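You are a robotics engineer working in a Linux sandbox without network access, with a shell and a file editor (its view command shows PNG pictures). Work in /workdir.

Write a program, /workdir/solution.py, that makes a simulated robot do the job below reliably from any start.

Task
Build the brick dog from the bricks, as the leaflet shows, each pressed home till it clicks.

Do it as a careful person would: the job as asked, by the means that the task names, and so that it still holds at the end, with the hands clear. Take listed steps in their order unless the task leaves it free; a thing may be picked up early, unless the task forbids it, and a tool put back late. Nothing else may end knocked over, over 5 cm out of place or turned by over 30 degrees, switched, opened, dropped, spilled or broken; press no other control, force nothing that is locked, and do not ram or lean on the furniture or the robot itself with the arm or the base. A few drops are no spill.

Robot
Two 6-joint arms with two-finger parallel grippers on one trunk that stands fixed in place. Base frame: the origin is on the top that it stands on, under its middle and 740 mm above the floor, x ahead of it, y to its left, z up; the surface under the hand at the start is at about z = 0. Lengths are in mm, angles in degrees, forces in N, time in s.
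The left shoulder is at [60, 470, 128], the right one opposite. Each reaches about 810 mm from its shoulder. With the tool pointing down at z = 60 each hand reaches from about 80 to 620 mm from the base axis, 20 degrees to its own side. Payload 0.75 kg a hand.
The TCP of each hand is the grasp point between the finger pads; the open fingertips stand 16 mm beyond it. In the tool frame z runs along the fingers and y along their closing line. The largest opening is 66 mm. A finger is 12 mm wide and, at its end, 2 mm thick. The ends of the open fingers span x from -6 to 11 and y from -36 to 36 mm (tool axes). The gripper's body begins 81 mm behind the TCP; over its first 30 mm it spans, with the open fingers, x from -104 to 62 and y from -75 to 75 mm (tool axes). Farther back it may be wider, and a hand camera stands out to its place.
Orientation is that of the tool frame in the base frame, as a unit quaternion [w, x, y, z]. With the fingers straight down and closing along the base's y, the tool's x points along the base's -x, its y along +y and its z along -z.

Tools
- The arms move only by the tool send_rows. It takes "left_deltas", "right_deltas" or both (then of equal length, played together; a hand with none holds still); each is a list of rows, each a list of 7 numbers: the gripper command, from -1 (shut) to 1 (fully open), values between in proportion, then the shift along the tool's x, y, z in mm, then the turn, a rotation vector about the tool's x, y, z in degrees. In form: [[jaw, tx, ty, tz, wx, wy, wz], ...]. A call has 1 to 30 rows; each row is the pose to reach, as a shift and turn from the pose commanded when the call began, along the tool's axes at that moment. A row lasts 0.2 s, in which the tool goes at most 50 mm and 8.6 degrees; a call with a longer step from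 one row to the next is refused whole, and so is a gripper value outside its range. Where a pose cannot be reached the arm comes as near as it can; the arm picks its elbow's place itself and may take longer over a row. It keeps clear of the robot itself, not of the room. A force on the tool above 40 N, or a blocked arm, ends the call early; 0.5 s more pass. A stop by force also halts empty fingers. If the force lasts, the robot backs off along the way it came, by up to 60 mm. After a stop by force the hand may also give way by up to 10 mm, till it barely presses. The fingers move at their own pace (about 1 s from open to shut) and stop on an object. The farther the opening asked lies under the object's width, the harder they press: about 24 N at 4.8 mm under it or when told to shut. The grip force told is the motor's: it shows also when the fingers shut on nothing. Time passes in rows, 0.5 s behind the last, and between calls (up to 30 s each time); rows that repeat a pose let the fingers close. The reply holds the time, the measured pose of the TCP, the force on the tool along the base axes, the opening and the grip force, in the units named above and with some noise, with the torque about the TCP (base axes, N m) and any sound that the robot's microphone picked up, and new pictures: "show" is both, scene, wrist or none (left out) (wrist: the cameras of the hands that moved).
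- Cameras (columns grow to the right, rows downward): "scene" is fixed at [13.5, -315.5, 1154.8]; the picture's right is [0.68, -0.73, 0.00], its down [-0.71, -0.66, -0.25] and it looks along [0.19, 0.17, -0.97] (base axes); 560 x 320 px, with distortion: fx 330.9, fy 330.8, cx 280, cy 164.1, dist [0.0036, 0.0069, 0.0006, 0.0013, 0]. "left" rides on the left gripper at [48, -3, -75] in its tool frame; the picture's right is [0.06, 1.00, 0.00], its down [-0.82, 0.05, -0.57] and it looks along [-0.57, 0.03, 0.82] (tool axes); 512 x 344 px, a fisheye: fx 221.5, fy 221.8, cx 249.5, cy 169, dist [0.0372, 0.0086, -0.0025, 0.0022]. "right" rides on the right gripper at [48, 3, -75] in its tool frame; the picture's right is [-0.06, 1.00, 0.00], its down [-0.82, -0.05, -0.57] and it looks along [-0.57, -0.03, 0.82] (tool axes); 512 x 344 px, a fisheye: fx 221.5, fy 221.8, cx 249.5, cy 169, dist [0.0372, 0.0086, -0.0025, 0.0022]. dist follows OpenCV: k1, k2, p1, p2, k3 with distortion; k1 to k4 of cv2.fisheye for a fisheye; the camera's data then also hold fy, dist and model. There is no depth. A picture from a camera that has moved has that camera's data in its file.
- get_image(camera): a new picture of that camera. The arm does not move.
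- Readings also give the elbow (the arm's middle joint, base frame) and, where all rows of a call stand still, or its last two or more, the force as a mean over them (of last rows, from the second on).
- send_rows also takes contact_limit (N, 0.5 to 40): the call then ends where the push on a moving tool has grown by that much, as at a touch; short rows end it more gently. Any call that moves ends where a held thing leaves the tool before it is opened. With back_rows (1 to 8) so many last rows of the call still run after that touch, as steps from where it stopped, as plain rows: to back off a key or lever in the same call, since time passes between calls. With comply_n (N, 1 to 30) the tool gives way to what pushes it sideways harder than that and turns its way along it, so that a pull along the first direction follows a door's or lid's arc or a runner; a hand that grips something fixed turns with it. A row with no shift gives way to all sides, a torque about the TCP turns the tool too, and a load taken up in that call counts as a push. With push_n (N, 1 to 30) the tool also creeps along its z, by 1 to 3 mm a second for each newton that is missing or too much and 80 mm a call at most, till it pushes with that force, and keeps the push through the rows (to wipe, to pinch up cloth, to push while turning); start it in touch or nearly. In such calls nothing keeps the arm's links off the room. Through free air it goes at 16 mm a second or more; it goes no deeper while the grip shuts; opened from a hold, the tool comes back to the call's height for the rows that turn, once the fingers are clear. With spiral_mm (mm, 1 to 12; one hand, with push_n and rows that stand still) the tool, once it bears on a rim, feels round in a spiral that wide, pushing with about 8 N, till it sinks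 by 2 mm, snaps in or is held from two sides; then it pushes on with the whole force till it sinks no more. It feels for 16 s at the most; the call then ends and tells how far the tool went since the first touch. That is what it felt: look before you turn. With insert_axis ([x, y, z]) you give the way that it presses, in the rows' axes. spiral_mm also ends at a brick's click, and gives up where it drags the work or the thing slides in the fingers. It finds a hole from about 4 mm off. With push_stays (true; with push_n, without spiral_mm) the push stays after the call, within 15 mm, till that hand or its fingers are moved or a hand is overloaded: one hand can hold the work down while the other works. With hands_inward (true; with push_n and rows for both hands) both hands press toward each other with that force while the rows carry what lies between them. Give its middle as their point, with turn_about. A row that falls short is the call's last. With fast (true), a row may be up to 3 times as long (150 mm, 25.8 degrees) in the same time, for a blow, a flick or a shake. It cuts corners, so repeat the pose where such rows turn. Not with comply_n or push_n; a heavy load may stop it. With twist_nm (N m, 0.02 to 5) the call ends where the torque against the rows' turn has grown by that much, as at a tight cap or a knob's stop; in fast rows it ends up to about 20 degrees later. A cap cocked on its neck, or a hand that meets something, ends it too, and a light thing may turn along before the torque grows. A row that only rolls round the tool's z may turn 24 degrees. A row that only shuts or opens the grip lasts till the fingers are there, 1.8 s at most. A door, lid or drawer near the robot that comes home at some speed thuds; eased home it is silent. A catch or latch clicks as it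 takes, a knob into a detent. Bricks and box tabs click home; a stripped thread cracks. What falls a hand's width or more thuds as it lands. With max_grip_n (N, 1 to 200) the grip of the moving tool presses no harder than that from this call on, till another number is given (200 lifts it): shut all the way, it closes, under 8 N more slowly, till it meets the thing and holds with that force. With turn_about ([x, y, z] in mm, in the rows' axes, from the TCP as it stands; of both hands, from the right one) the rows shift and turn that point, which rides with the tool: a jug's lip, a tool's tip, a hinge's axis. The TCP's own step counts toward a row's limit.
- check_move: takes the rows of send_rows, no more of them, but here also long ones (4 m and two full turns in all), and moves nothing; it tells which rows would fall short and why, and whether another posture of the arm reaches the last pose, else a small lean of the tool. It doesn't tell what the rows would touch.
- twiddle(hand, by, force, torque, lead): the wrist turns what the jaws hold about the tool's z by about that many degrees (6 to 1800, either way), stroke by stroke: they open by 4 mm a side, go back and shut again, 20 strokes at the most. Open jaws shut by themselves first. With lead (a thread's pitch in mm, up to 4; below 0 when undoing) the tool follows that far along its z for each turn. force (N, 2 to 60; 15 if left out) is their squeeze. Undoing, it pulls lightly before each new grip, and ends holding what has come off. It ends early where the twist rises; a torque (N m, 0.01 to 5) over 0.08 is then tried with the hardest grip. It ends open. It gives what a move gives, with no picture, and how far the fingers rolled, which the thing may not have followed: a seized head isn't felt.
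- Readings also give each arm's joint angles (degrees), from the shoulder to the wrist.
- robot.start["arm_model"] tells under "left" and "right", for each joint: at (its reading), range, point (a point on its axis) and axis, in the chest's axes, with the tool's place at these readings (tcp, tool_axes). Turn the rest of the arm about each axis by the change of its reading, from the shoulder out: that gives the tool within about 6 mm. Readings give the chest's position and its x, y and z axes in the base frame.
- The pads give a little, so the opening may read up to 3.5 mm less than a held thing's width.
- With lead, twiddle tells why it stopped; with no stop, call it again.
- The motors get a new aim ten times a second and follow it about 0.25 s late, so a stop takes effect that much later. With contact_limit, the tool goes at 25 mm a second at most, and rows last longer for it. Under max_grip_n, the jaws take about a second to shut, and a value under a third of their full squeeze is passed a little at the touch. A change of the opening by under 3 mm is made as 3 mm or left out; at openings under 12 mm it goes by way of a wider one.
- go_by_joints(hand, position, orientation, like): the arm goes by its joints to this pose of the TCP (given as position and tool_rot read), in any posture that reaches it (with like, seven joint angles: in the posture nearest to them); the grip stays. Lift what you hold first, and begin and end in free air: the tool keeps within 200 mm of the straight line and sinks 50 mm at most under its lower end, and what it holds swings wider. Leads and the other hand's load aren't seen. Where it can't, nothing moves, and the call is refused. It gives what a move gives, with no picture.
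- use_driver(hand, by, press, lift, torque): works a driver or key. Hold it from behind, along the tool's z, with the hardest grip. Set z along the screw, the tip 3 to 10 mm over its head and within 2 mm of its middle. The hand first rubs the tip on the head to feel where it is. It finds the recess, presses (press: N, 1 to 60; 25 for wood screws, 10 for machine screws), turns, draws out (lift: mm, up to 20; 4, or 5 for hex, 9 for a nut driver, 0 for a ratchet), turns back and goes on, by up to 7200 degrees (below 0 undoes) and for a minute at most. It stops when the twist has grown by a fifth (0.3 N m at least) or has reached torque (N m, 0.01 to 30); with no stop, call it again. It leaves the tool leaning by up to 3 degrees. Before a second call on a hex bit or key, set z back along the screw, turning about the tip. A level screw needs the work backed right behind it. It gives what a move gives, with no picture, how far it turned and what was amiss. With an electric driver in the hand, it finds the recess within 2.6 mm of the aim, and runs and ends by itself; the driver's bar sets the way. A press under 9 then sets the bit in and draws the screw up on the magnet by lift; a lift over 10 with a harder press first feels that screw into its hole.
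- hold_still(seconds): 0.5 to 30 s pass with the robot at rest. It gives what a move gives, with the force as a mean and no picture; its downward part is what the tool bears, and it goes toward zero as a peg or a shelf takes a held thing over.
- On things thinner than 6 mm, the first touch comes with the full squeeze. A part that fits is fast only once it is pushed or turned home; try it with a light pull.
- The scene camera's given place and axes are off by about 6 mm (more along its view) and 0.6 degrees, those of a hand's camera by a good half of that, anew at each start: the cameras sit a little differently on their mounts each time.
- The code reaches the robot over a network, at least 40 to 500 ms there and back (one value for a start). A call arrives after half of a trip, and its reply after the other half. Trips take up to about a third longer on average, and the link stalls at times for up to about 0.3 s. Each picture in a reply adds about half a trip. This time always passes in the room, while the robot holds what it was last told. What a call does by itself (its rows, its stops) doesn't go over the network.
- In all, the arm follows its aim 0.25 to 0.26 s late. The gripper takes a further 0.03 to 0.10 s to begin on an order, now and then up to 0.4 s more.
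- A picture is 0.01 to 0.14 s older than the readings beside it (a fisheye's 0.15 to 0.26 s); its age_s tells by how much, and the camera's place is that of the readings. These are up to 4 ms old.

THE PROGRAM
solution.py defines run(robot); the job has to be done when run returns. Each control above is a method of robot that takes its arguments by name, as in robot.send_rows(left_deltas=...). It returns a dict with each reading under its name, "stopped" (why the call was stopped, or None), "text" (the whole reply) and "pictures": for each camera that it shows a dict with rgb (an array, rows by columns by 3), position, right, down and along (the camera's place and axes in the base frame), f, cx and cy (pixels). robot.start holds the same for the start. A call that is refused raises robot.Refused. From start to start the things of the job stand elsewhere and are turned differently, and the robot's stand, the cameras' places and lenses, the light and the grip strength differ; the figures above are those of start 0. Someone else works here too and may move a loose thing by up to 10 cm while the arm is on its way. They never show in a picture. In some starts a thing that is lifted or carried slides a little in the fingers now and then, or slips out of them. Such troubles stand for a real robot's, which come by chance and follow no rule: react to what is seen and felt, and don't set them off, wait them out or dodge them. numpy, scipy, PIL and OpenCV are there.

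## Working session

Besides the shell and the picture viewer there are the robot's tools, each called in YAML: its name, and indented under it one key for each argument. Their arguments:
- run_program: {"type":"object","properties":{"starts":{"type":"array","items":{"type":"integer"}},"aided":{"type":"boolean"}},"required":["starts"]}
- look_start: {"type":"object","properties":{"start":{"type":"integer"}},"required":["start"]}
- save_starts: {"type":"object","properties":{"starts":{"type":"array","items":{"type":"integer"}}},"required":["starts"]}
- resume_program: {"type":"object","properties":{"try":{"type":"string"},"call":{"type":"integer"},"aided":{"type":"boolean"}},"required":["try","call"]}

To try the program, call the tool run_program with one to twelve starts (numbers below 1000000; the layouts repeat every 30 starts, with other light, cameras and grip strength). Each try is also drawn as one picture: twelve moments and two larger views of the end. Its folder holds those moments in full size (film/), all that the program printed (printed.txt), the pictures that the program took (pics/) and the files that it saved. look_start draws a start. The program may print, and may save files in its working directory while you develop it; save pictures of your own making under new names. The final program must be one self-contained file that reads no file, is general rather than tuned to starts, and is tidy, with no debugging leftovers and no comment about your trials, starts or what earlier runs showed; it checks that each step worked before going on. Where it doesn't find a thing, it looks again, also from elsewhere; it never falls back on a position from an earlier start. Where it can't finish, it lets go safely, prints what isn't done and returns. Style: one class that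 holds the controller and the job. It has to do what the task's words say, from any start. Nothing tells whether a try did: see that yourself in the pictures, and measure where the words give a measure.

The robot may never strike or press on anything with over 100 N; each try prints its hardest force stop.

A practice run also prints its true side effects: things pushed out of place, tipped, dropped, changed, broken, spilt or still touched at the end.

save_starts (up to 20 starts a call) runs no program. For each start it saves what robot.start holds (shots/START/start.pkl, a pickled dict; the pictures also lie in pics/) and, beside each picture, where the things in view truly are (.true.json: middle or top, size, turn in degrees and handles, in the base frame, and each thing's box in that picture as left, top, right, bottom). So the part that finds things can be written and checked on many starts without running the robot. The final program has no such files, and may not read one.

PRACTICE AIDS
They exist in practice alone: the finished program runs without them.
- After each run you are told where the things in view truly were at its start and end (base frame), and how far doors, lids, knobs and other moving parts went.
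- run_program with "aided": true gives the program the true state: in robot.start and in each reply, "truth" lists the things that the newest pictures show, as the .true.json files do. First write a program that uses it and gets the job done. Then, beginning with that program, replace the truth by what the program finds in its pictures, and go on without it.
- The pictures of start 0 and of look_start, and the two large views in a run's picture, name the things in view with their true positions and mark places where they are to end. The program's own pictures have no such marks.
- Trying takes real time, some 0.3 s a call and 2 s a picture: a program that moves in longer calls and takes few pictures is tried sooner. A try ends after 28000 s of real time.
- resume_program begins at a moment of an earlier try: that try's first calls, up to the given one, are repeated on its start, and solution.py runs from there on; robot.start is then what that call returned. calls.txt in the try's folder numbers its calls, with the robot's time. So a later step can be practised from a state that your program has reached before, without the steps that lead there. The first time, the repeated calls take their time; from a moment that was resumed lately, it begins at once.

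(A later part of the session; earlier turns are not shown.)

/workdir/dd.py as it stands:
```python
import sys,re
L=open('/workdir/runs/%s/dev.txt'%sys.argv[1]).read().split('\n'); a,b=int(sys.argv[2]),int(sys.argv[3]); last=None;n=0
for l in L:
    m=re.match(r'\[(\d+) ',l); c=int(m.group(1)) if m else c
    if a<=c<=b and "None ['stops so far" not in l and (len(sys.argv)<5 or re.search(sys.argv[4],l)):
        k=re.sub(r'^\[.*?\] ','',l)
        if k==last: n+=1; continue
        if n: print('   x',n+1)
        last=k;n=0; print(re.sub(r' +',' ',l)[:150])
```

run_program:
  starts: [80,31,42,46,49,52,53,54,56,57,59,74]

```text
start 80: the program ran to its end; ended at 1915 s after 737 calls; force stops 2, the hardest at 41 N; side effects: none; picture: runs/039_start80/film.png
truly, at the start (base frame, mm): green base plate middle [335.0, -229.0, 5.0], turned -87.0 degrees; white two-by-four brick middle [178.0, -272.0, 12.0], turned -153.0 degrees; white two-by-four brick middle [346.0, -598.0, 12.0], turned -28.0 degrees; red round brick middle [292.0, -93.0, 12.0], turned 82.0 degrees; orange two-by-two brick middle [426.0, -181.0, 12.0], turned 3.0 degrees; orange two-by-two brick middle [441.0, -298.0, 12.0], turned -171.0 degrees; white two-by-eight brick middle [493.0, -253.0, 12.0], turned -92.0 degrees; orange two-by-two brick middle [345.0, -369.0, 12.0], turned -18.0 degrees; black two-by-three brick middle [480.0, -87.0, 12.0], turned 31.0 degrees; orange two-by-three brick middle [402.0, -52.0, 12.0], turned 74.0 degrees; orange two-by-two sloped brick middle [559.0, 139.0, 12.0], turned -1.0 degrees; blue two-by-three building plate middle [418.0, -437.0, 5.0], turned 93.0 degrees; white one-by-two brick middle [166.0, 188.0, 12.0], turned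 112.0 degrees; white two-by-four brick middle [269.0, -421.0, 12.0], turned -150.0 degrees; orange two-by-four brick middle [365.0, 117.0, 12.0], turned -42.0 degrees; black round plate middle [446.0, -585.0, 5.0], turned 121.0 degrees
truly, at the end (base frame, mm): green base plate middle [327.0, -235.0, 5.0], turned -86.0 degrees; white two-by-four brick middle [325.0, -203.0, 101.0], turned -86.0 degrees; white two-by-four brick middle [331.0, -299.0, 18.0], turned 4.0 degrees; red round brick middle [323.0, -155.0, 18.0], turned 94.0 degrees; orange two-by-two brick middle [325.0, -203.0, 37.0], turned 3.0 degrees; orange two-by-two brick middle [331.0, -299.0, 37.0], turned -176.0 degrees; white two-by-eight brick middle [328.0, -251.0, 57.0], turned -86.0 degrees; orange two-by-two brick middle [331.0, -299.0, 76.0], turned 94.0 degrees; black two-by-three brick middle [329.0, -259.0, 76.0], turned -86.0 degrees; orange two-by-three brick middle [326.0, -211.0, 76.0], turned 94.0 degrees; orange two-by-two sloped brick middle [331.0, -299.0, 95.0], turned 94.0 degrees; blue two-by-three building plate middle [326.0, -211.0, 89.0], turned 94.0 degrees; white one-by-two brick middle [332.0, -307.0, 114.0], turned -176.0 degrees; white two-by-four brick middle [325.0, -203.0, 18.0], turned -176.0 degrees; orange two-by-four brick middle [326.0, -219.0, 121.0], turned -176.0 degrees; black round plate middle [324.0, -187.0, 114.0], turned -176.0 degrees
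The dog is built, and every piece has been pressed home.
parts 18 joints 18 sounds 20 t 1914.6 cpu 90

start 31: the program ran to its end; ended at 1161 s after 548 calls; force stops 1, the hardest at 41 N; side effects: none; picture: runs/039_start31/film.png
truly, at the start (base frame, mm): green base plate middle [322.0, -6.0, 5.0], turned -93.0 degrees; white two-by-four brick middle [179.0, -53.0, 12.0], turned -53.0 degrees; white two-by-four brick middle [424.0, -215.0, 12.0], turned 106.0 degrees; red round brick middle [326.0, -209.0, 12.0], turned -128.0 degrees; orange two-by-two brick middle [258.0, -372.0, 12.0], turned -96.0 degrees; orange two-by-two brick middle [181.0, -171.0, 12.0], turned 37.0 degrees; white two-by-eight brick middle [492.0, 328.0, 12.0], turned -110.0 degrees; orange two-by-two brick middle [115.0, -186.0, 12.0], turned 105.0 degrees; black two-by-three brick middle [443.0, -87.0, 12.0], turned -13.0 degrees; orange two-by-three brick middle [331.0, 231.0, 12.0], turned 55.0 degrees; orange two-by-two sloped brick middle [242.0, 160.0, 12.0], turned -127.0 degrees; blue two-by-three building plate middle [99.0, -268.0, 5.0], turned 138.0 degrees; white one-by-two brick middle [364.0, 306.0, 12.0], turned 171.0 degrees; white two-by-four brick middle [230.0, -469.0, 12.0], turned 177.0 degrees; orange two-by-four brick middle [193.0, 300.0, 12.0], turned -77.0 degrees; black round plate middle [419.0, -414.0, 5.0], turned -66.0 degrees
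truly, at the end (base frame, mm): green base plate middle [311.0, 1.0, 5.0], turned -92.0 degrees; white two-by-four brick middle [313.0, 65.0, 18.0], turned -2.0 degrees; white two-by-four brick middle [310.0, -31.0, 18.0], turned -2.0 degrees; red round brick middle [308.0, -79.0, 18.0], turned -92.0 degrees; orange two-by-two brick middle [310.0, -15.0, 140.0], turned -92.0 degrees; orange two-by-two brick middle [313.0, 65.0, 76.0], turned 88.0 degrees; white two-by-eight brick middle [311.0, 17.0, 57.0], turned 88.0 degrees; orange two-by-two brick middle [310.0, -31.0, 37.0], turned -2.0 degrees; black two-by-three brick middle [311.0, 25.0, 76.0], turned 88.0 degrees; orange two-by-three brick middle [310.0, -23.0, 76.0], turned 88.0 degrees; orange two-by-two sloped brick middle [313.0, 65.0, 95.0], turned -92.0 degrees; white one-by-two brick middle [313.0, 73.0, 114.0], turned 178.0 degrees; white two-by-four brick middle [310.0, -31.0, 101.0], turned -92.0 degrees; orange two-by-four brick middle [310.0, -15.0, 121.0], turned 178.0 degrees; black round plate middle [309.0, -47.0, 114.0], turned 178.0 degrees; orange two-by-two brick middle [313.0, 65.0, 37.0], turned 178.0 degrees
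The dog is built, and every piece has been pressed home.
parts 18 joints 18 sounds 26 t 1160.9 cpu 72

start 42: the program ran to its end; ended at 2242 s after 1071 calls; force stops 0; side effects: none; picture: runs/039_start42/film.png
truly, at the start (base frame, mm): green base plate middle [153.0, -120.0, 5.0], turned -11.0 degrees; white two-by-four brick middle [318.0, -230.0, 12.0], turned -164.0 degrees; white two-by-four brick middle [103.0, -251.0, 12.0], turned -27.0 degrees; red round brick middle [428.0, -66.0, 12.0], turned 143.0 degrees; orange two-by-two brick middle [403.0, -269.0, 12.0], turned -18.0 degrees; orange two-by-two brick middle [222.0, -282.0, 12.0], turned 94.0 degrees; white two-by-eight brick middle [300.0, 214.0, 12.0], turned -102.0 degrees; orange two-by-two brick middle [352.0, -110.0, 12.0], turned -96.0 degrees; black two-by-three brick middle [387.0, 211.0, 12.0], turned 106.0 degrees; orange two-by-three brick middle [466.0, 222.0, 12.0], turned 44.0 degrees; orange two-by-two sloped brick middle [198.0, 0.0, 12.0], turned -116.0 degrees; blue two-by-three building plate middle [332.0, -424.0, 5.0], turned -26.0 degrees; white one-by-two brick middle [279.0, -18.0, 12.0], turned -114.0 degrees; white two-by-four brick middle [411.0, -475.0, 12.0], turned 102.0 degrees; orange two-by-four brick middle [53.0, 170.0, 12.0], turned 14.0 degrees; black round plate middle [116.0, -313.0, 5.0], turned 1.0 degrees
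truly, at the end (base frame, mm): green base plate middle [149.0, -129.0, 5.0], turned -10.0 degrees; white two-by-four brick middle [86.0, -118.0, 18.0], turned -100.0 degrees; white two-by-four brick middle [181.0, -135.0, 18.0], turned -100.0 degrees; red round brick middle [228.0, -143.0, 18.0], turned -10.0 degrees; orange two-by-two brick middle [181.0, -135.0, 37.0], turned 170.0 degrees; white two-by-eight brick middle [134.0, -126.0, 57.0], turned 170.0 degrees; orange two-by-two brick middle [86.0, -118.0, 76.0], turned 80.0 degrees; black two-by-three brick middle [126.0, -125.0, 76.0], turned -10.0 degrees; orange two-by-three brick middle [173.0, -133.0, 76.0], turned 170.0 degrees; orange two-by-two sloped brick middle [86.0, -118.0, 95.0], turned -10.0 degrees; blue two-by-three building plate middle [173.0, -133.0, 89.0], turned -10.0 degrees; white one-by-two brick middle [79.0, -116.0, 114.0], turned -100.0 degrees; white two-by-four brick middle [181.0, -134.0, 101.0], turned 170.0 degrees; orange two-by-four brick middle [165.0, -132.0, 121.0], turned 80.0 degrees; black round plate middle [197.0, -137.0, 114.0], turned -100.0 degrees; orange two-by-two brick middle [165.0, -132.0, 140.0], turned 80.0 degrees
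The dog is built, and every piece has been pressed home.
parts 18 joints 18 sounds 18 t 2241.4 cpu 184

start 46: the program ran to its end; ended at 1721 s after 674 calls; force stops 0; side effects: none; picture: runs/039_start46/film.png
truly, at the start (base frame, mm): green base plate middle [243.0, -102.0, 5.0], turned 134.0 degrees; white two-by-four brick middle [212.0, -262.0, 12.0], turned 99.0 degrees; white two-by-four brick middle [279.0, -309.0, 12.0], turned 59.0 degrees; red round brick middle [317.0, -539.0, 12.0], turned 161.0 degrees; orange two-by-two brick middle [395.0, -595.0, 12.0], turned 104.0 degrees; orange two-by-two brick middle [357.0, -403.0, 12.0], turned -1.0 degrees; white two-by-eight brick middle [361.0, 102.0, 12.0], turned 172.0 degrees; orange two-by-two brick middle [385.0, -257.0, 12.0], turned -48.0 degrees; black two-by-three brick middle [327.0, 265.0, 12.0], turned -41.0 degrees; orange two-by-three brick middle [151.0, 148.0, 12.0], turned 62.0 degrees; orange two-by-two sloped brick middle [467.0, -61.0, 12.0], turned 105.0 degrees; blue two-by-three building plate middle [205.0, -398.0, 5.0], turned 79.0 degrees; white one-by-two brick middle [241.0, 251.0, 12.0], turned 117.0 degrees; white two-by-four brick middle [474.0, -467.0, 12.0], turned 43.0 degrees; orange two-by-four brick middle [382.0, 177.0, 12.0], turned -133.0 degrees; black round plate middle [471.0, -212.0, 5.0], turned 21.0 degrees
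truly, at the end (base frame, mm): green base plate middle [229.0, -118.0, 5.0], turned 133.0 degrees; white two-by-four brick middle [207.0, -95.0, 101.0], turned 133.0 degrees; white two-by-four brick middle [273.0, -165.0, 18.0], turned 43.0 degrees; red round brick middle [174.0, -60.0, 18.0], turned -47.0 degrees; orange two-by-two brick middle [273.0, -165.0, 76.0], turned -137.0 degrees; orange two-by-two brick middle [207.0, -95.0, 37.0], turned 43.0 degrees; white two-by-eight brick middle [240.0, -130.0, 57.0], turned 133.0 degrees; orange two-by-two brick middle [273.0, -165.0, 37.0], turned -47.0 degrees; black two-by-three brick middle [246.0, -136.0, 76.0], turned -47.0 degrees; orange two-by-three brick middle [213.0, -101.0, 76.0], turned 133.0 degrees; orange two-by-two sloped brick middle [273.0, -165.0, 95.0], turned 133.0 degrees; blue two-by-three building plate middle [213.0, -101.0, 89.0], turned 133.0 degrees; white one-by-two brick middle [278.0, -171.0, 114.0], turned 43.0 degrees; white two-by-four brick middle [207.0, -95.0, 18.0], turned 43.0 degrees; orange two-by-four brick middle [218.0, -107.0, 121.0], turned 43.0 degrees; black round plate middle [196.0, -83.0, 114.0], turned -47.0 degrees
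The dog is built, and every piece has been pressed home.
parts 18 joints 18 sounds 18 t 1720.9 cpu 98

start 49: the program ran to its end; ended at 1539 s after 660 calls; force stops 0; side effects: none; picture: runs/039_start49/film.png
truly, at the start (base frame, mm): green base plate middle [159.0, -145.0, 5.0], turned -10.0 degrees; white two-by-four brick middle [280.0, -295.0, 12.0], turned -129.0 degrees; white two-by-four brick middle [461.0, -394.0, 12.0], turned 32.0 degrees; red round brick middle [368.0, -279.0, 12.0], turned 62.0 degrees; orange two-by-two brick middle [428.0, -45.0, 12.0], turned 109.0 degrees; orange two-by-two brick middle [221.0, -428.0, 12.0], turned 52.0 degrees; white two-by-eight brick middle [502.0, 124.0, 12.0], turned 34.0 degrees; orange two-by-two brick middle [384.0, -170.0, 12.0], turned 150.0 degrees; black two-by-three brick middle [361.0, -50.0, 12.0], turned 140.0 degrees; orange two-by-three brick middle [418.0, 23.0, 12.0], turned 170.0 degrees; orange two-by-two sloped brick middle [283.0, 39.0, 12.0], turned 12.0 degrees; blue two-by-three building plate middle [288.0, -499.0, 5.0], turned 43.0 degrees; white one-by-two brick middle [333.0, 86.0, 12.0], turned -120.0 degrees; white two-by-four brick middle [471.0, -513.0, 12.0], turned 51.0 degrees; orange two-by-four brick middle [112.0, 196.0, 12.0], turned 36.0 degrees; black round plate middle [471.0, -270.0, 5.0], turned 48.0 degrees
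truly, at the end (base frame, mm): green base plate middle [149.0, -154.0, 5.0], turned -9.0 degrees; white two-by-four brick middle [213.0, -164.0, 18.0], turned -99.0 degrees; white two-by-four brick middle [118.0, -149.0, 101.0], turned -9.0 degrees; red round brick middle [70.0, -142.0, 18.0], turned 171.0 degrees; orange two-by-two brick middle [213.0, -164.0, 76.0], turned -9.0 degrees; orange two-by-two brick middle [133.0, -152.0, 140.0], turned 81.0 degrees; white two-by-eight brick middle [165.0, -157.0, 57.0], turned 171.0 degrees; orange two-by-two brick middle [213.0, -164.0, 37.0], turned 171.0 degrees; black two-by-three brick middle [173.0, -158.0, 76.0], turned -9.0 degrees; orange two-by-three brick middle [126.0, -150.0, 76.0], turned 171.0 degrees; orange two-by-two sloped brick middle [213.0, -164.0, 95.0], turned 171.0 degrees; blue two-by-three building plate middle [126.0, -150.0, 89.0], turned -9.0 degrees; white one-by-two brick middle [221.0, -165.0, 114.0], turned -99.0 degrees; white two-by-four brick middle [118.0, -149.0, 18.0], turned 81.0 degrees; orange two-by-four brick middle [134.0, -152.0, 121.0], turned 81.0 degrees; black round plate middle [102.0, -147.0, 114.0], turned 81.0 degrees
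Not finished: the black slope is nowhere to be seen. Not on yet: black slope, black slope.
parts 16 joints 16 sounds 18 t 1538.5 cpu 146

start 52: the program ran to its end; ended at 1357 s after 612 calls; force stops 1, the hardest at 40 N; side effects: none; picture: runs/039_start52/film.png
truly, at the start (base frame, mm): green base plate middle [406.0, 15.0, 5.0], turned -177.0 degrees; white two-by-four brick middle [278.0, -281.0, 12.0], turned -129.0 degrees; white two-by-four brick middle [422.0, -362.0, 12.0], turned -92.0 degrees; red round brick middle [347.0, 136.0, 12.0], turned 6.0 degrees; orange two-by-two brick middle [203.0, -406.0, 12.0], turned 61.0 degrees; orange two-by-two brick middle [182.0, -201.0, 12.0], turned 57.0 degrees; white two-by-eight brick middle [345.0, -181.0, 12.0], turned 35.0 degrees; orange two-by-two brick middle [480.0, -375.0, 12.0], turned -106.0 degrees; black two-by-three brick middle [96.0, 117.0, 12.0], turned -54.0 degrees; orange two-by-three brick middle [375.0, 274.0, 12.0], turned -11.0 degrees; orange two-by-two sloped brick middle [102.0, 321.0, 12.0], turned 137.0 degrees; blue two-by-three building plate middle [338.0, -417.0, 5.0], turned 50.0 degrees; white one-by-two brick middle [498.0, 268.0, 12.0], turned 64.0 degrees; white two-by-four brick middle [250.0, -90.0, 12.0], turned -4.0 degrees; orange two-by-four brick middle [460.0, 175.0, 12.0], turned 99.0 degrees; black round plate middle [444.0, -111.0, 5.0], turned -117.0 degrees
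truly, at the end (base frame, mm): green base plate middle [404.0, 18.0, 5.0], turned -179.0 degrees; white two-by-four brick middle [372.0, 17.0, 18.0], turned -89.0 degrees; white two-by-four brick middle [372.0, 17.0, 101.0], turned 1.0 degrees; red round brick middle [324.0, 16.0, 18.0], turned 92.0 degrees; orange two-by-two brick middle [388.0, 18.0, 140.0], turned -89.0 degrees; orange two-by-two brick middle [372.0, 17.0, 37.0], turned 91.0 degrees; white two-by-eight brick middle [420.0, 18.0, 57.0], turned -179.0 degrees; black two-by-three brick middle [428.0, 19.0, 76.0], turned 1.0 degrees; orange two-by-three brick middle [380.0, 18.0, 76.0], turned 1.0 degrees; orange two-by-two sloped brick middle [468.0, 20.0, 95.0], turned -178.0 degrees; blue two-by-three building plate middle [380.0, 18.0, 89.0], turned -179.0 degrees; white one-by-two brick middle [476.0, 20.0, 114.0], turned 91.0 degrees; white two-by-four brick middle [468.0, 20.0, 18.0], turned -89.0 degrees; orange two-by-four brick middle [388.0, 18.0, 121.0], turned 91.0 degrees; black round plate middle [356.0, 17.0, 114.0], turned -179.0 degrees; black two-by-two sloped brick middle [389.0, -14.0, 140.0], turned -88.0 degrees
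The dog is built, and every piece has been pressed home.
parts 18 joints 18 sounds 26 t 1357.1 cpu 90

start 53: the program ran to its end; ended at 1098 s after 327 calls; force stops 0; side effects: none; picture: runs/039_start53/film.png
truly, at the start (base frame, mm): green base plate middle [320.0, -100.0, 5.0], turned -89.0 degrees; white two-by-four brick middle [378.0, -343.0, 12.0], turned 14.0 degrees; white two-by-four brick middle [426.0, -266.0, 12.0], turned -107.0 degrees; red round brick middle [207.0, -206.0, 12.0], turned -4.0 degrees; orange two-by-two brick middle [212.0, -120.0, 12.0], turned 14.0 degrees; orange two-by-two brick middle [236.0, -425.0, 12.0], turned -178.0 degrees; white two-by-eight brick middle [275.0, 75.0, 12.0], turned -138.0 degrees; orange two-by-two brick middle [420.0, -8.0, 12.0], turned 99.0 degrees; black two-by-three brick middle [372.0, 158.0, 12.0], turned -94.0 degrees; orange two-by-three brick middle [379.0, 57.0, 12.0], turned -67.0 degrees; orange two-by-two sloped brick middle [359.0, 231.0, 12.0], turned -39.0 degrees; blue two-by-three building plate middle [294.0, -529.0, 5.0], turned 138.0 degrees; white one-by-two brick middle [191.0, 297.0, 12.0], turned 81.0 degrees; white two-by-four brick middle [263.0, -318.0, 12.0], turned 141.0 degrees; orange two-by-four brick middle [292.0, 191.0, 12.0], turned 93.0 degrees; black round plate middle [428.0, -177.0, 5.0], turned -78.0 degrees
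truly, at the end (base frame, mm): green base plate middle [316.0, -105.0, 5.0], turned -88.0 degrees; white two-by-four brick middle [318.0, -169.0, 18.0], turned 2.0 degrees; white two-by-four brick middle [315.0, -73.0, 18.0], turned -178.0 degrees; red round brick middle [313.0, -25.0, 18.0], turned 2.0 degrees; orange two-by-two brick middle [315.0, -73.0, 37.0], turned 2.0 degrees; orange two-by-two brick middle [236.0, -425.0, 12.0], turned -178.0 degrees; white two-by-eight brick middle [316.0, -119.0, 61.0], turned -89.0 degrees; orange two-by-two brick middle [420.0, -8.0, 12.0], turned 99.0 degrees; black two-by-three brick middle [372.0, 158.0, 12.0], turned -94.0 degrees; orange two-by-three brick middle [379.0, 57.0, 12.0], turned -67.0 degrees; orange two-by-two sloped brick middle [359.0, 231.0, 12.0], turned -39.0 degrees; blue two-by-three building plate middle [294.0, -529.0, 5.0], turned 138.0 degrees; white one-by-two brick middle [191.0, 297.0, 12.0], turned 81.0 degrees; white two-by-four brick middle [263.0, -318.0, 12.0], turned 141.0 degrees; orange two-by-four brick middle [292.0, 191.0, 12.0], turned 93.0 degrees; black round plate middle [428.0, -177.0, 5.0], turned -78.0 degrees
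Not finished: the white 2x8 is nowhere to be seen. Not on yet: white 2x8, orange 2x3, black 2x3, orange 2x2, blue plate, orange slope, white 2x4, white 1x2, orange 2x4, black round, orange 2x2, black slope, black slope.
parts 5 joints 5 sounds 5 t 1097.8 cpu 189

start 54: the program ran to its end; ended at 1353 s after 592 calls; force stops 0; side effects: none; picture: runs/039_start54/film.png
truly, at the start (base frame, mm): green base plate middle [221.0, -82.0, 5.0], turned -172.0 degrees; white two-by-four brick middle [370.0, 111.0, 12.0], turned -111.0 degrees; white two-by-four brick middle [155.0, -316.0, 12.0], turned 39.0 degrees; red round brick middle [201.0, 30.0, 12.0], turned -88.0 degrees; orange two-by-two brick middle [313.0, -282.0, 12.0], turned -62.0 degrees; orange two-by-two brick middle [339.0, -218.0, 12.0], turned -179.0 degrees; white two-by-eight brick middle [109.0, 78.0, 12.0], turned 106.0 degrees; orange two-by-two brick middle [440.0, -341.0, 12.0], turned -95.0 degrees; black two-by-three brick middle [336.0, 20.0, 12.0], turned -23.0 degrees; orange two-by-three brick middle [415.0, -36.0, 12.0], turned 95.0 degrees; orange two-by-two sloped brick middle [240.0, 243.0, 12.0], turned -59.0 degrees; blue two-by-three building plate middle [142.0, -222.0, 5.0], turned 37.0 degrees; white one-by-two brick middle [405.0, 183.0, 12.0], turned 129.0 degrees; white two-by-four brick middle [398.0, -128.0, 12.0], turned -154.0 degrees; orange two-by-four brick middle [267.0, 36.0, 12.0], turned -77.0 degrees; black round plate middle [388.0, -244.0, 5.0], turned 88.0 degrees
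truly, at the end (base frame, mm): green base plate middle [210.0, -107.0, 5.0], turned -170.0 degrees; white two-by-four brick middle [242.0, -101.0, 101.0], turned -171.0 degrees; white two-by-four brick middle [147.0, -117.0, 18.0], turned 100.0 degrees; red round brick middle [289.0, -93.0, 18.0], turned -170.0 degrees; orange two-by-two brick middle [147.0, -117.0, 37.0], turned 9.0 degrees; orange two-by-two brick middle [147.0, -117.0, 76.0], turned -170.0 degrees; white two-by-eight brick middle [194.0, -109.0, 57.0], turned 10.0 degrees; orange two-by-two brick middle [242.0, -101.0, 37.0], turned 10.0 degrees; black two-by-three brick middle [186.0, -111.0, 76.0], turned 10.0 degrees; orange two-by-three brick middle [234.0, -103.0, 76.0], turned 10.0 degrees; orange two-by-two sloped brick middle [147.0, -117.0, 95.0], turned 10.0 degrees; blue two-by-three building plate middle [234.0, -102.0, 89.0], turned 9.0 degrees; white one-by-two brick middle [139.0, -118.0, 114.0], turned 100.0 degrees; white two-by-four brick middle [242.0, -101.0, 18.0], turned -81.0 degrees; orange two-by-four brick middle [226.0, -104.0, 121.0], turned -81.0 degrees; black round plate middle [257.0, -98.0, 114.0], turned 9.0 degrees
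The dog is built, and every piece has been pressed home.
parts 18 joints 18 sounds 18 t 1353.3 cpu 84

start 56: the program ran to its end; ended at 2238 s after 1020 calls; force stops 0; side effects: none; picture: runs/039_start56/film.png
truly, at the start (base frame, mm): green base plate middle [394.0, -81.0, 5.0], turned 61.0 degrees; white two-by-four brick middle [196.0, -351.0, 12.0], turned 39.0 degrees; white two-by-four brick middle [147.0, -152.0, 12.0], turned 81.0 degrees; red round brick middle [245.0, -111.0, 12.0], turned 45.0 degrees; orange two-by-two brick middle [363.0, -386.0, 12.0], turned -29.0 degrees; orange two-by-two brick middle [329.0, -289.0, 12.0], turned -45.0 degrees; white two-by-eight brick middle [155.0, -3.0, 12.0], turned 172.0 degrees; orange two-by-two brick middle [254.0, -445.0, 12.0], turned -28.0 degrees; black two-by-three brick middle [166.0, 165.0, 12.0], turned 47.0 degrees; orange two-by-three brick middle [351.0, 64.0, 12.0], turned -168.0 degrees; orange two-by-two sloped brick middle [154.0, 63.0, 12.0], turned -144.0 degrees; blue two-by-three building plate middle [428.0, -414.0, 5.0], turned -89.0 degrees; white one-by-two brick middle [459.0, 179.0, 12.0], turned 53.0 degrees; white two-by-four brick middle [392.0, -298.0, 12.0], turned -102.0 degrees; orange two-by-four brick middle [72.0, 277.0, 12.0], turned -27.0 degrees; black round plate middle [288.0, -378.0, 5.0], turned 112.0 degrees
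truly, at the end (base frame, mm): green base plate middle [388.0, -90.0, 5.0], turned 64.0 degrees; white two-by-four brick middle [402.0, -61.0, 101.0], turned 64.0 degrees; white two-by-four brick middle [359.0, -147.0, 18.0], turned -26.0 degrees; red round brick middle [423.0, -18.0, 18.0], turned 64.0 degrees; orange two-by-two brick middle [402.0, -61.0, 37.0], turned -26.0 degrees; orange two-by-two brick middle [359.0, -147.0, 37.0], turned -116.0 degrees; white two-by-eight brick middle [381.0, -104.0, 57.0], turned -116.0 degrees; orange two-by-two brick middle [359.0, -147.0, 76.0], turned 64.0 degrees; black two-by-three brick middle [377.0, -111.0, 76.0], turned 64.0 degrees; orange two-by-three brick middle [398.0, -68.0, 76.0], turned -116.0 degrees; orange two-by-two sloped brick middle [359.0, -147.0, 95.0], turned 64.0 degrees; blue two-by-three building plate middle [398.0, -68.0, 89.0], turned -116.0 degrees; white one-by-two brick middle [356.0, -154.0, 114.0], turned -26.0 degrees; white two-by-four brick middle [402.0, -61.0, 18.0], turned 154.0 degrees; orange two-by-four brick middle [395.0, -75.0, 121.0], turned -26.0 degrees; black round plate middle [409.0, -47.0, 114.0], turned 154.0 degrees
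The dog is built, and every piece has been pressed home.
parts 18 joints 18 sounds 18 t 2237.6 cpu 111

start 57: the program ran to its end; ended at 1553 s after 661 calls; force stops 0; side effects: none; picture: runs/039_start57/film.png
truly, at the start (base frame, mm): green base plate middle [338.0, -159.0, 5.0], turned -90.0 degrees; white two-by-four brick middle [269.0, -518.0, 12.0], turned -100.0 degrees; white two-by-four brick middle [244.0, -432.0, 12.0], turned 168.0 degrees; red round brick middle [343.0, -352.0, 12.0], turned -155.0 degrees; orange two-by-two brick middle [444.0, -101.0, 12.0], turned -166.0 degrees; orange two-by-two brick middle [458.0, -163.0, 12.0], turned -133.0 degrees; white two-by-eight brick middle [340.0, 4.0, 12.0], turned -4.0 degrees; orange two-by-two brick middle [264.0, -371.0, 12.0], turned 51.0 degrees; black two-by-three brick middle [153.0, -168.0, 12.0], turned 80.0 degrees; orange two-by-three brick middle [251.0, 110.0, 12.0], turned -11.0 degrees; orange two-by-two sloped brick middle [336.0, 162.0, 12.0], turned 24.0 degrees; blue two-by-three building plate middle [406.0, -330.0, 5.0], turned -14.0 degrees; white one-by-two brick middle [323.0, 284.0, 12.0], turned -172.0 degrees; white two-by-four brick middle [443.0, -527.0, 12.0], turned -25.0 degrees; orange two-by-four brick middle [253.0, 214.0, 12.0], turned -93.0 degrees; black round plate middle [223.0, -186.0, 5.0], turned -69.0 degrees
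truly, at the end (base frame, mm): green base plate middle [331.0, -162.0, 5.0], turned -90.0 degrees; white two-by-four brick middle [331.0, -130.0, 18.0], turned 0.0 degrees; white two-by-four brick middle [331.0, -130.0, 101.0], turned -90.0 degrees; red round brick middle [331.0, -82.0, 18.0], turned -90.0 degrees; orange two-by-two brick middle [331.0, -226.0, 76.0], turned -90.0 degrees; orange two-by-two brick middle [331.0, -226.0, 37.0], turned -180.0 degrees; white two-by-eight brick middle [331.0, -178.0, 57.0], turned 90.0 degrees; orange two-by-two brick middle [331.0, -130.0, 37.0], turned 90.0 degrees; black two-by-three brick middle [331.0, -186.0, 76.0], turned 90.0 degrees; orange two-by-three brick middle [331.0, -138.0, 76.0], turned -90.0 degrees; orange two-by-two sloped brick middle [331.0, -226.0, 95.0], turned 90.0 degrees; blue two-by-three building plate middle [331.0, -138.0, 89.0], turned 90.0 degrees; white one-by-two brick middle [331.0, -234.0, 114.0], turned -180.0 degrees; white two-by-four brick middle [331.0, -226.0, 18.0], turned 0.0 degrees; orange two-by-four brick middle [331.0, -146.0, 121.0], turned -180.0 degrees; black round plate middle [331.0, -114.0, 114.0], turned -180.0 degrees
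The dog is built, and every piece has been pressed home.
parts 18 joints 18 sounds 22 t 1552.7 cpu 85

start 59: the program ran to its end; ended at 1856 s after 711 calls; force stops 3, the hardest at 40 N; side effects: none; picture: runs/039_start59/film.png
truly, at the start (base frame, mm): green base plate middle [301.0, -123.0, 5.0], turned -88.0 degrees; white two-by-four brick middle [208.0, -206.0, 12.0], turned -87.0 degrees; white two-by-four brick middle [441.0, -252.0, 12.0], turned 64.0 degrees; red round brick middle [168.0, -382.0, 12.0], turned -85.0 degrees; orange two-by-two brick middle [398.0, -133.0, 12.0], turned 142.0 degrees; orange two-by-two brick middle [118.0, -218.0, 12.0], turned 94.0 degrees; white two-by-eight brick middle [354.0, 238.0, 12.0], turned -73.0 degrees; orange two-by-two brick middle [176.0, -283.0, 12.0], turned 96.0 degrees; black two-by-three brick middle [408.0, 99.0, 12.0], turned 19.0 degrees; orange two-by-three brick middle [416.0, 11.0, 12.0], turned -19.0 degrees; orange two-by-two sloped brick middle [89.0, 147.0, 12.0], turned -28.0 degrees; blue two-by-three building plate middle [243.0, -286.0, 5.0], turned -50.0 degrees; white one-by-two brick middle [169.0, 136.0, 12.0], turned -118.0 degrees; white two-by-four brick middle [233.0, -527.0, 12.0], turned 120.0 degrees; orange two-by-four brick middle [127.0, -22.0, 12.0], turned -147.0 degrees; black round plate middle [537.0, -518.0, 5.0], turned -159.0 degrees
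truly, at the end (base frame, mm): green base plate middle [297.0, -134.0, 5.0], turned -88.0 degrees; white two-by-four brick middle [299.0, -197.0, 18.0], turned -178.0 degrees; white two-by-four brick middle [296.0, -102.0, 18.0], turned 2.0 degrees; red round brick middle [294.0, -54.0, 18.0], turned 2.0 degrees; orange two-by-two brick middle [299.0, -197.0, 37.0], turned 92.0 degrees; orange two-by-two brick middle [296.0, -102.0, 37.0], turned 92.0 degrees; white two-by-eight brick middle [297.0, -150.0, 57.0], turned -88.0 degrees; orange two-by-two brick middle [299.0, -197.0, 76.0], turned 92.0 degrees; black two-by-three brick middle [297.0, -157.0, 76.0], turned -88.0 degrees; orange two-by-three brick middle [296.0, -110.0, 76.0], turned 92.0 degrees; orange two-by-two sloped brick middle [299.0, -198.0, 95.0], turned 92.0 degrees; blue two-by-three building plate middle [296.0, -110.0, 89.0], turned -88.0 degrees; white one-by-two brick middle [299.0, -205.0, 114.0], turned -178.0 degrees; white two-by-four brick middle [295.0, -102.0, 101.0], turned -88.0 degrees; orange two-by-four brick middle [296.0, -118.0, 121.0], turned -178.0 degrees; black round plate middle [295.0, -86.0, 114.0], turned -88.0 degrees
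The dog is built, and every piece has been pressed home.
parts 18 joints 18 sounds 22 t 1856.2 cpu 96

start 74: the program ran to its end; ended at 1506 s after 725 calls; force stops 0; side effects: none; picture: runs/039_start74/film.png
truly, at the start (base frame, mm): green base plate middle [153.0, 15.0, 5.0], turned 92.0 degrees; white two-by-four brick middle [425.0, 101.0, 12.0], turned 116.0 degrees; white two-by-four brick middle [317.0, -322.0, 12.0], turned -69.0 degrees; red round brick middle [403.0, -277.0, 12.0], turned 140.0 degrees; orange two-by-two brick middle [509.0, -354.0, 12.0], turned 109.0 degrees; orange two-by-two brick middle [243.0, -113.0, 12.0], turned 137.0 degrees; white two-by-eight brick middle [391.0, -41.0, 12.0], turned 155.0 degrees; orange two-by-two brick middle [318.0, -169.0, 12.0], turned -82.0 degrees; black two-by-three brick middle [431.0, 214.0, 12.0], turned -170.0 degrees; orange two-by-three brick middle [232.0, 382.0, 12.0], turned -4.0 degrees; orange two-by-two sloped brick middle [87.0, 336.0, 12.0], turned 34.0 degrees; blue two-by-three building plate middle [191.0, -312.0, 5.0], turned 48.0 degrees; white one-by-two brick middle [283.0, 149.0, 12.0], turned 58.0 degrees; white two-by-four brick middle [269.0, 2.0, 12.0], turned -138.0 degrees; orange two-by-four brick middle [215.0, 183.0, 12.0], turned 81.0 degrees; black round plate middle [243.0, -192.0, 5.0], turned 164.0 degrees
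truly, at the end (base frame, mm): green base plate middle [184.0, 12.0, 5.0], turned 96.0 degrees; white two-by-four brick middle [188.0, -20.0, 101.0], turned 96.0 degrees; white two-by-four brick middle [187.0, -20.0, 18.0], turned -174.0 degrees; red round brick middle [192.0, -67.0, 18.0], turned -174.0 degrees; orange two-by-two brick middle [178.0, 76.0, 76.0], turned -174.0 degrees; white two-by-eight brick middle [183.0, 28.0, 57.0], turned -84.0 degrees; orange two-by-two brick middle [186.0, -4.0, 140.0], turned -84.0 degrees; black two-by-three brick middle [182.0, 36.0, 76.0], turned -84.0 degrees; orange two-by-two sloped brick middle [178.0, 76.0, 95.0], turned -84.0 degrees; blue two-by-three building plate middle [187.0, -12.0, 89.0], turned 96.0 degrees; white one-by-two brick middle [177.0, 84.0, 114.0], turned 6.0 degrees; white two-by-four brick middle [178.0, 76.0, 18.0], turned 6.0 degrees; orange two-by-four brick middle [186.0, -4.0, 121.0], turned 6.0 degrees; black round plate middle [189.0, -35.0, 114.0], turned 6.0 degrees; black two-by-two sloped brick middle [218.0, 0.0, 140.0], turned 6.0 degrees; black two-by-two sloped brick middle [155.0, -7.0, 140.0], turned -174.0 degrees
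The dog is built, and every piece has been pressed home.
parts 18 joints 18 sounds 20 t 1505.5 cpu 94
```

```bash
cd /workdir; ls; wc -l src/*.py
```

```text
area.py
bench.py
core.py
cr2.py
crops.py
dbg.py
dd.py
dev.py
dv.py
e.py
e1.py
ed.py
edge.py
explib.py
final.py
fmt.py
fr.py
hb.py
hm.py
hv.py
lv.py
mk.sh
mock.py
pf.py
pics
plot.py
prof.py
rect.py
runs
shots
snap.py
solution.py
src
src_ok029
src_old4
src_old5
src_old6
src_old7
start0
t.py
t1.py
t10.py
t11.py
t12.py
t13.py
t14.py
t15.py
t16.py
t17.py
t18.py
t19.py
t2.py
t20.py
t21.py
t22.py
t23.py
t24.py
t25.py
t26.py
t27.py
t28.py
t29.py
t3.py
t30.py
t31.py
t4.py
t5.py
t6.py
t7.py
t8.py
t9.py
tmp
tools.py
tr.py
wall.py
z1.py
z2.py
z3.py
z4.py
z5.py
   165 src/c0.py
   236 src/d0.py
   119 src/dev_tail.py
    27 src/e0.py
    29 src/e1.py
   165 src/g0.py
   471 src/j0.py
   632 src/j1.py
    57 src/k0.py
    47 src/p0.py
    26 src/probe_tail.py
    23 src/r1.py
    11 src/r2.py
    38 src/r3.py
    20 src/r4.py
     8 src/r5.py
    38 src/r6.py
   383 src/v0.py
    33 src/x_drop.py
     7 src/x_ears.py
    20 src/x_probe.py
     3 src/z0.py
  2558 total
```

```bash
cd /workdir; export OMP_NUM_THREADS=1 OPENBLAS_NUM_THREADS=1; python dd.py 039_start53 100 200 | cut -c1-220 | head -150
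```

```text
[105 246] grip 0.60 215 [-0.46 0.07 4.79 0.01 -1.49 -0.03]
[109 257] lying aside 0.66 above 3.79 [-0.66 0.01 3.79 0.21 0.13 0.01] F 1.9 n 1 m 0.62 0.65
[113 261] press 9/-0.0 13/0.1 21/0.2 1/-0.0
[114 261] lying aside 0.69 above 3.81 [-0.68 0.01 3.81 0.33 -0.03 0.04] F 1.2 n 1 m 0.62 0.65
[117 268] lying aside 0.26 above 4.31 [-0.04 0.2 4.31 -0.17 0.21 0.37] F 3.0 n 1 m 0.62 0.65
[123 274] press 5/1.8 7/2.3 10/4.8 20/4.9 25/5.3 click 0/5.0
[125 277] DONE 3 orange 2x2 pushes 0 pops 0 asks 4
[129 277] plan orange 2x2 [ 212.53 -119.94 103.44] right cost 0.0/0.0 (0, 0, 0, 0) 
[142 314] lying aside 0.76 above 4.12 [ 0.15 0.73 4.12 -0.18 -0.13 -0.1 ] F 0.8 n 2 m 0.72 0.62
[149 321] press 6/0.1 11/1.8 14/1.9 18/4.3 26/4.4 31/4.7 click -1/4.2
[151 324] DONE 4 orange 2x2 pushes 0 pops 0 asks 8
[151 324] plan white 2x8 [275. 75.98 41.89] right cost 0.7/0.4 (0, 0, -8, 0) 
[166 366] lying aside 0.84 above 4.37 [ 0.26 0.69 4.37 -0.02 -0.15 0.11] F 1.5 n 1 m 0.69 0.67
[170 370] press 7/0.3 14/0.4 21/0.5 -2/0.4
[171 370] lying aside 0.71 above 3.79 [ 0.09 0.37 3.79 -0.09 -0.82 0.33] F -1.6 n 1 m 0.70 0.68
[172 372] rejected base 0.64 632 [-3.02 -0.49 2.5 -0.2 1.14 0.04]
[172 372] UNSEEN dog [('held', 0.68, 573), ('base', 0.64, 632)]
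[180 381] press 9/0.6 14/0.9 20/1.0 23/1.0 26/1.1 32/1.1 -2/0.8
[182 385] look at [ 317.93 -102.54] 230
[184 391] TOP PRESS 5 standing [ 1.32 0.59 4.02 0.13 1.91 -1.21]
[184 391] SETBACK the white 2x8 has come off again
[184 391] look at [ 317.57 -121.4 ] 170
[185 395] fallen? 19 [ 321.61 -110.96 63.52] [ 0.87 0.43 -0.23 66.29] 0.75 10.3
[185 395] look at [ 321.61 -110.96] 149
[186 398] fallen? 15 [ 321.85 -110.63 62.47] [ 0.9 0.37 -0.23 65.22] 0.81 10.7
[186 398] look at [ 321.61 -110.96] 149
[187 404] fallen? 11 [ 313.62 -111.4 67.52] [ 0.92 0.35 -0.19 69.8 ] 0.43 4.3
[187 404] look at [ 321.61 -110.96] 149
[189 414] fallen? 14 [ 311.64 -121.98 54.08] [-0.96 0.28 0.07 53.28] 0.82 8.9
[189 414] CONFIRM [ 321.61 -110.96 63.52] NO
[189 414] look at [ 326.35 -140.33] 154
[190 422] fallen? 18 [ 313.25 -137.14 62.62] [-1. 0. 0.01 62.48] 0.83 11.6
[190 422] look at [ 326.35 -140.33] 154
[191 429] fallen? 12 [ 323.35 -140.27 62.91] [-0.98 0.04 -0.2 65.3 ] 0.44 3.4
[191 429] look at [ 326.35 -140.33] 154
[193 439] fallen? 15 [ 322.52 -159.25 57.22] [-0.77 0.63 -0.09 58.25] 0.79 11.5
[193 439] CONFIRM [ 326.35 -140.33 68.53] NO
[193 439] look at [ 317.57 -121.4 ] 170
[195 452] fallen? 30 [ 310.94 -125.24 61.11] [-0.95 -0.1 0.28 57.73] 0.78 10.1
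[195 452] look at [340.26 -50.41] 146
[196 460] fallen? 0
[196 460] look at [340.26 -50.41] 146
[197 466] fallen? 0
[197 466] look at [340.26 -50.41] 146
[199 476] fallen? 0
[199 476] CONFIRM [340.26 -50.41 60.5 ] NO
[199 476] look at [341.84 -93.26] 150
[200 482] fallen? 14 [ 311.46 -154.16 45.63] [ 0.55 0.83 -0.1 46.8 ] 0.71 5.0
[200 482] look at [341.84 -93.26] 150
```

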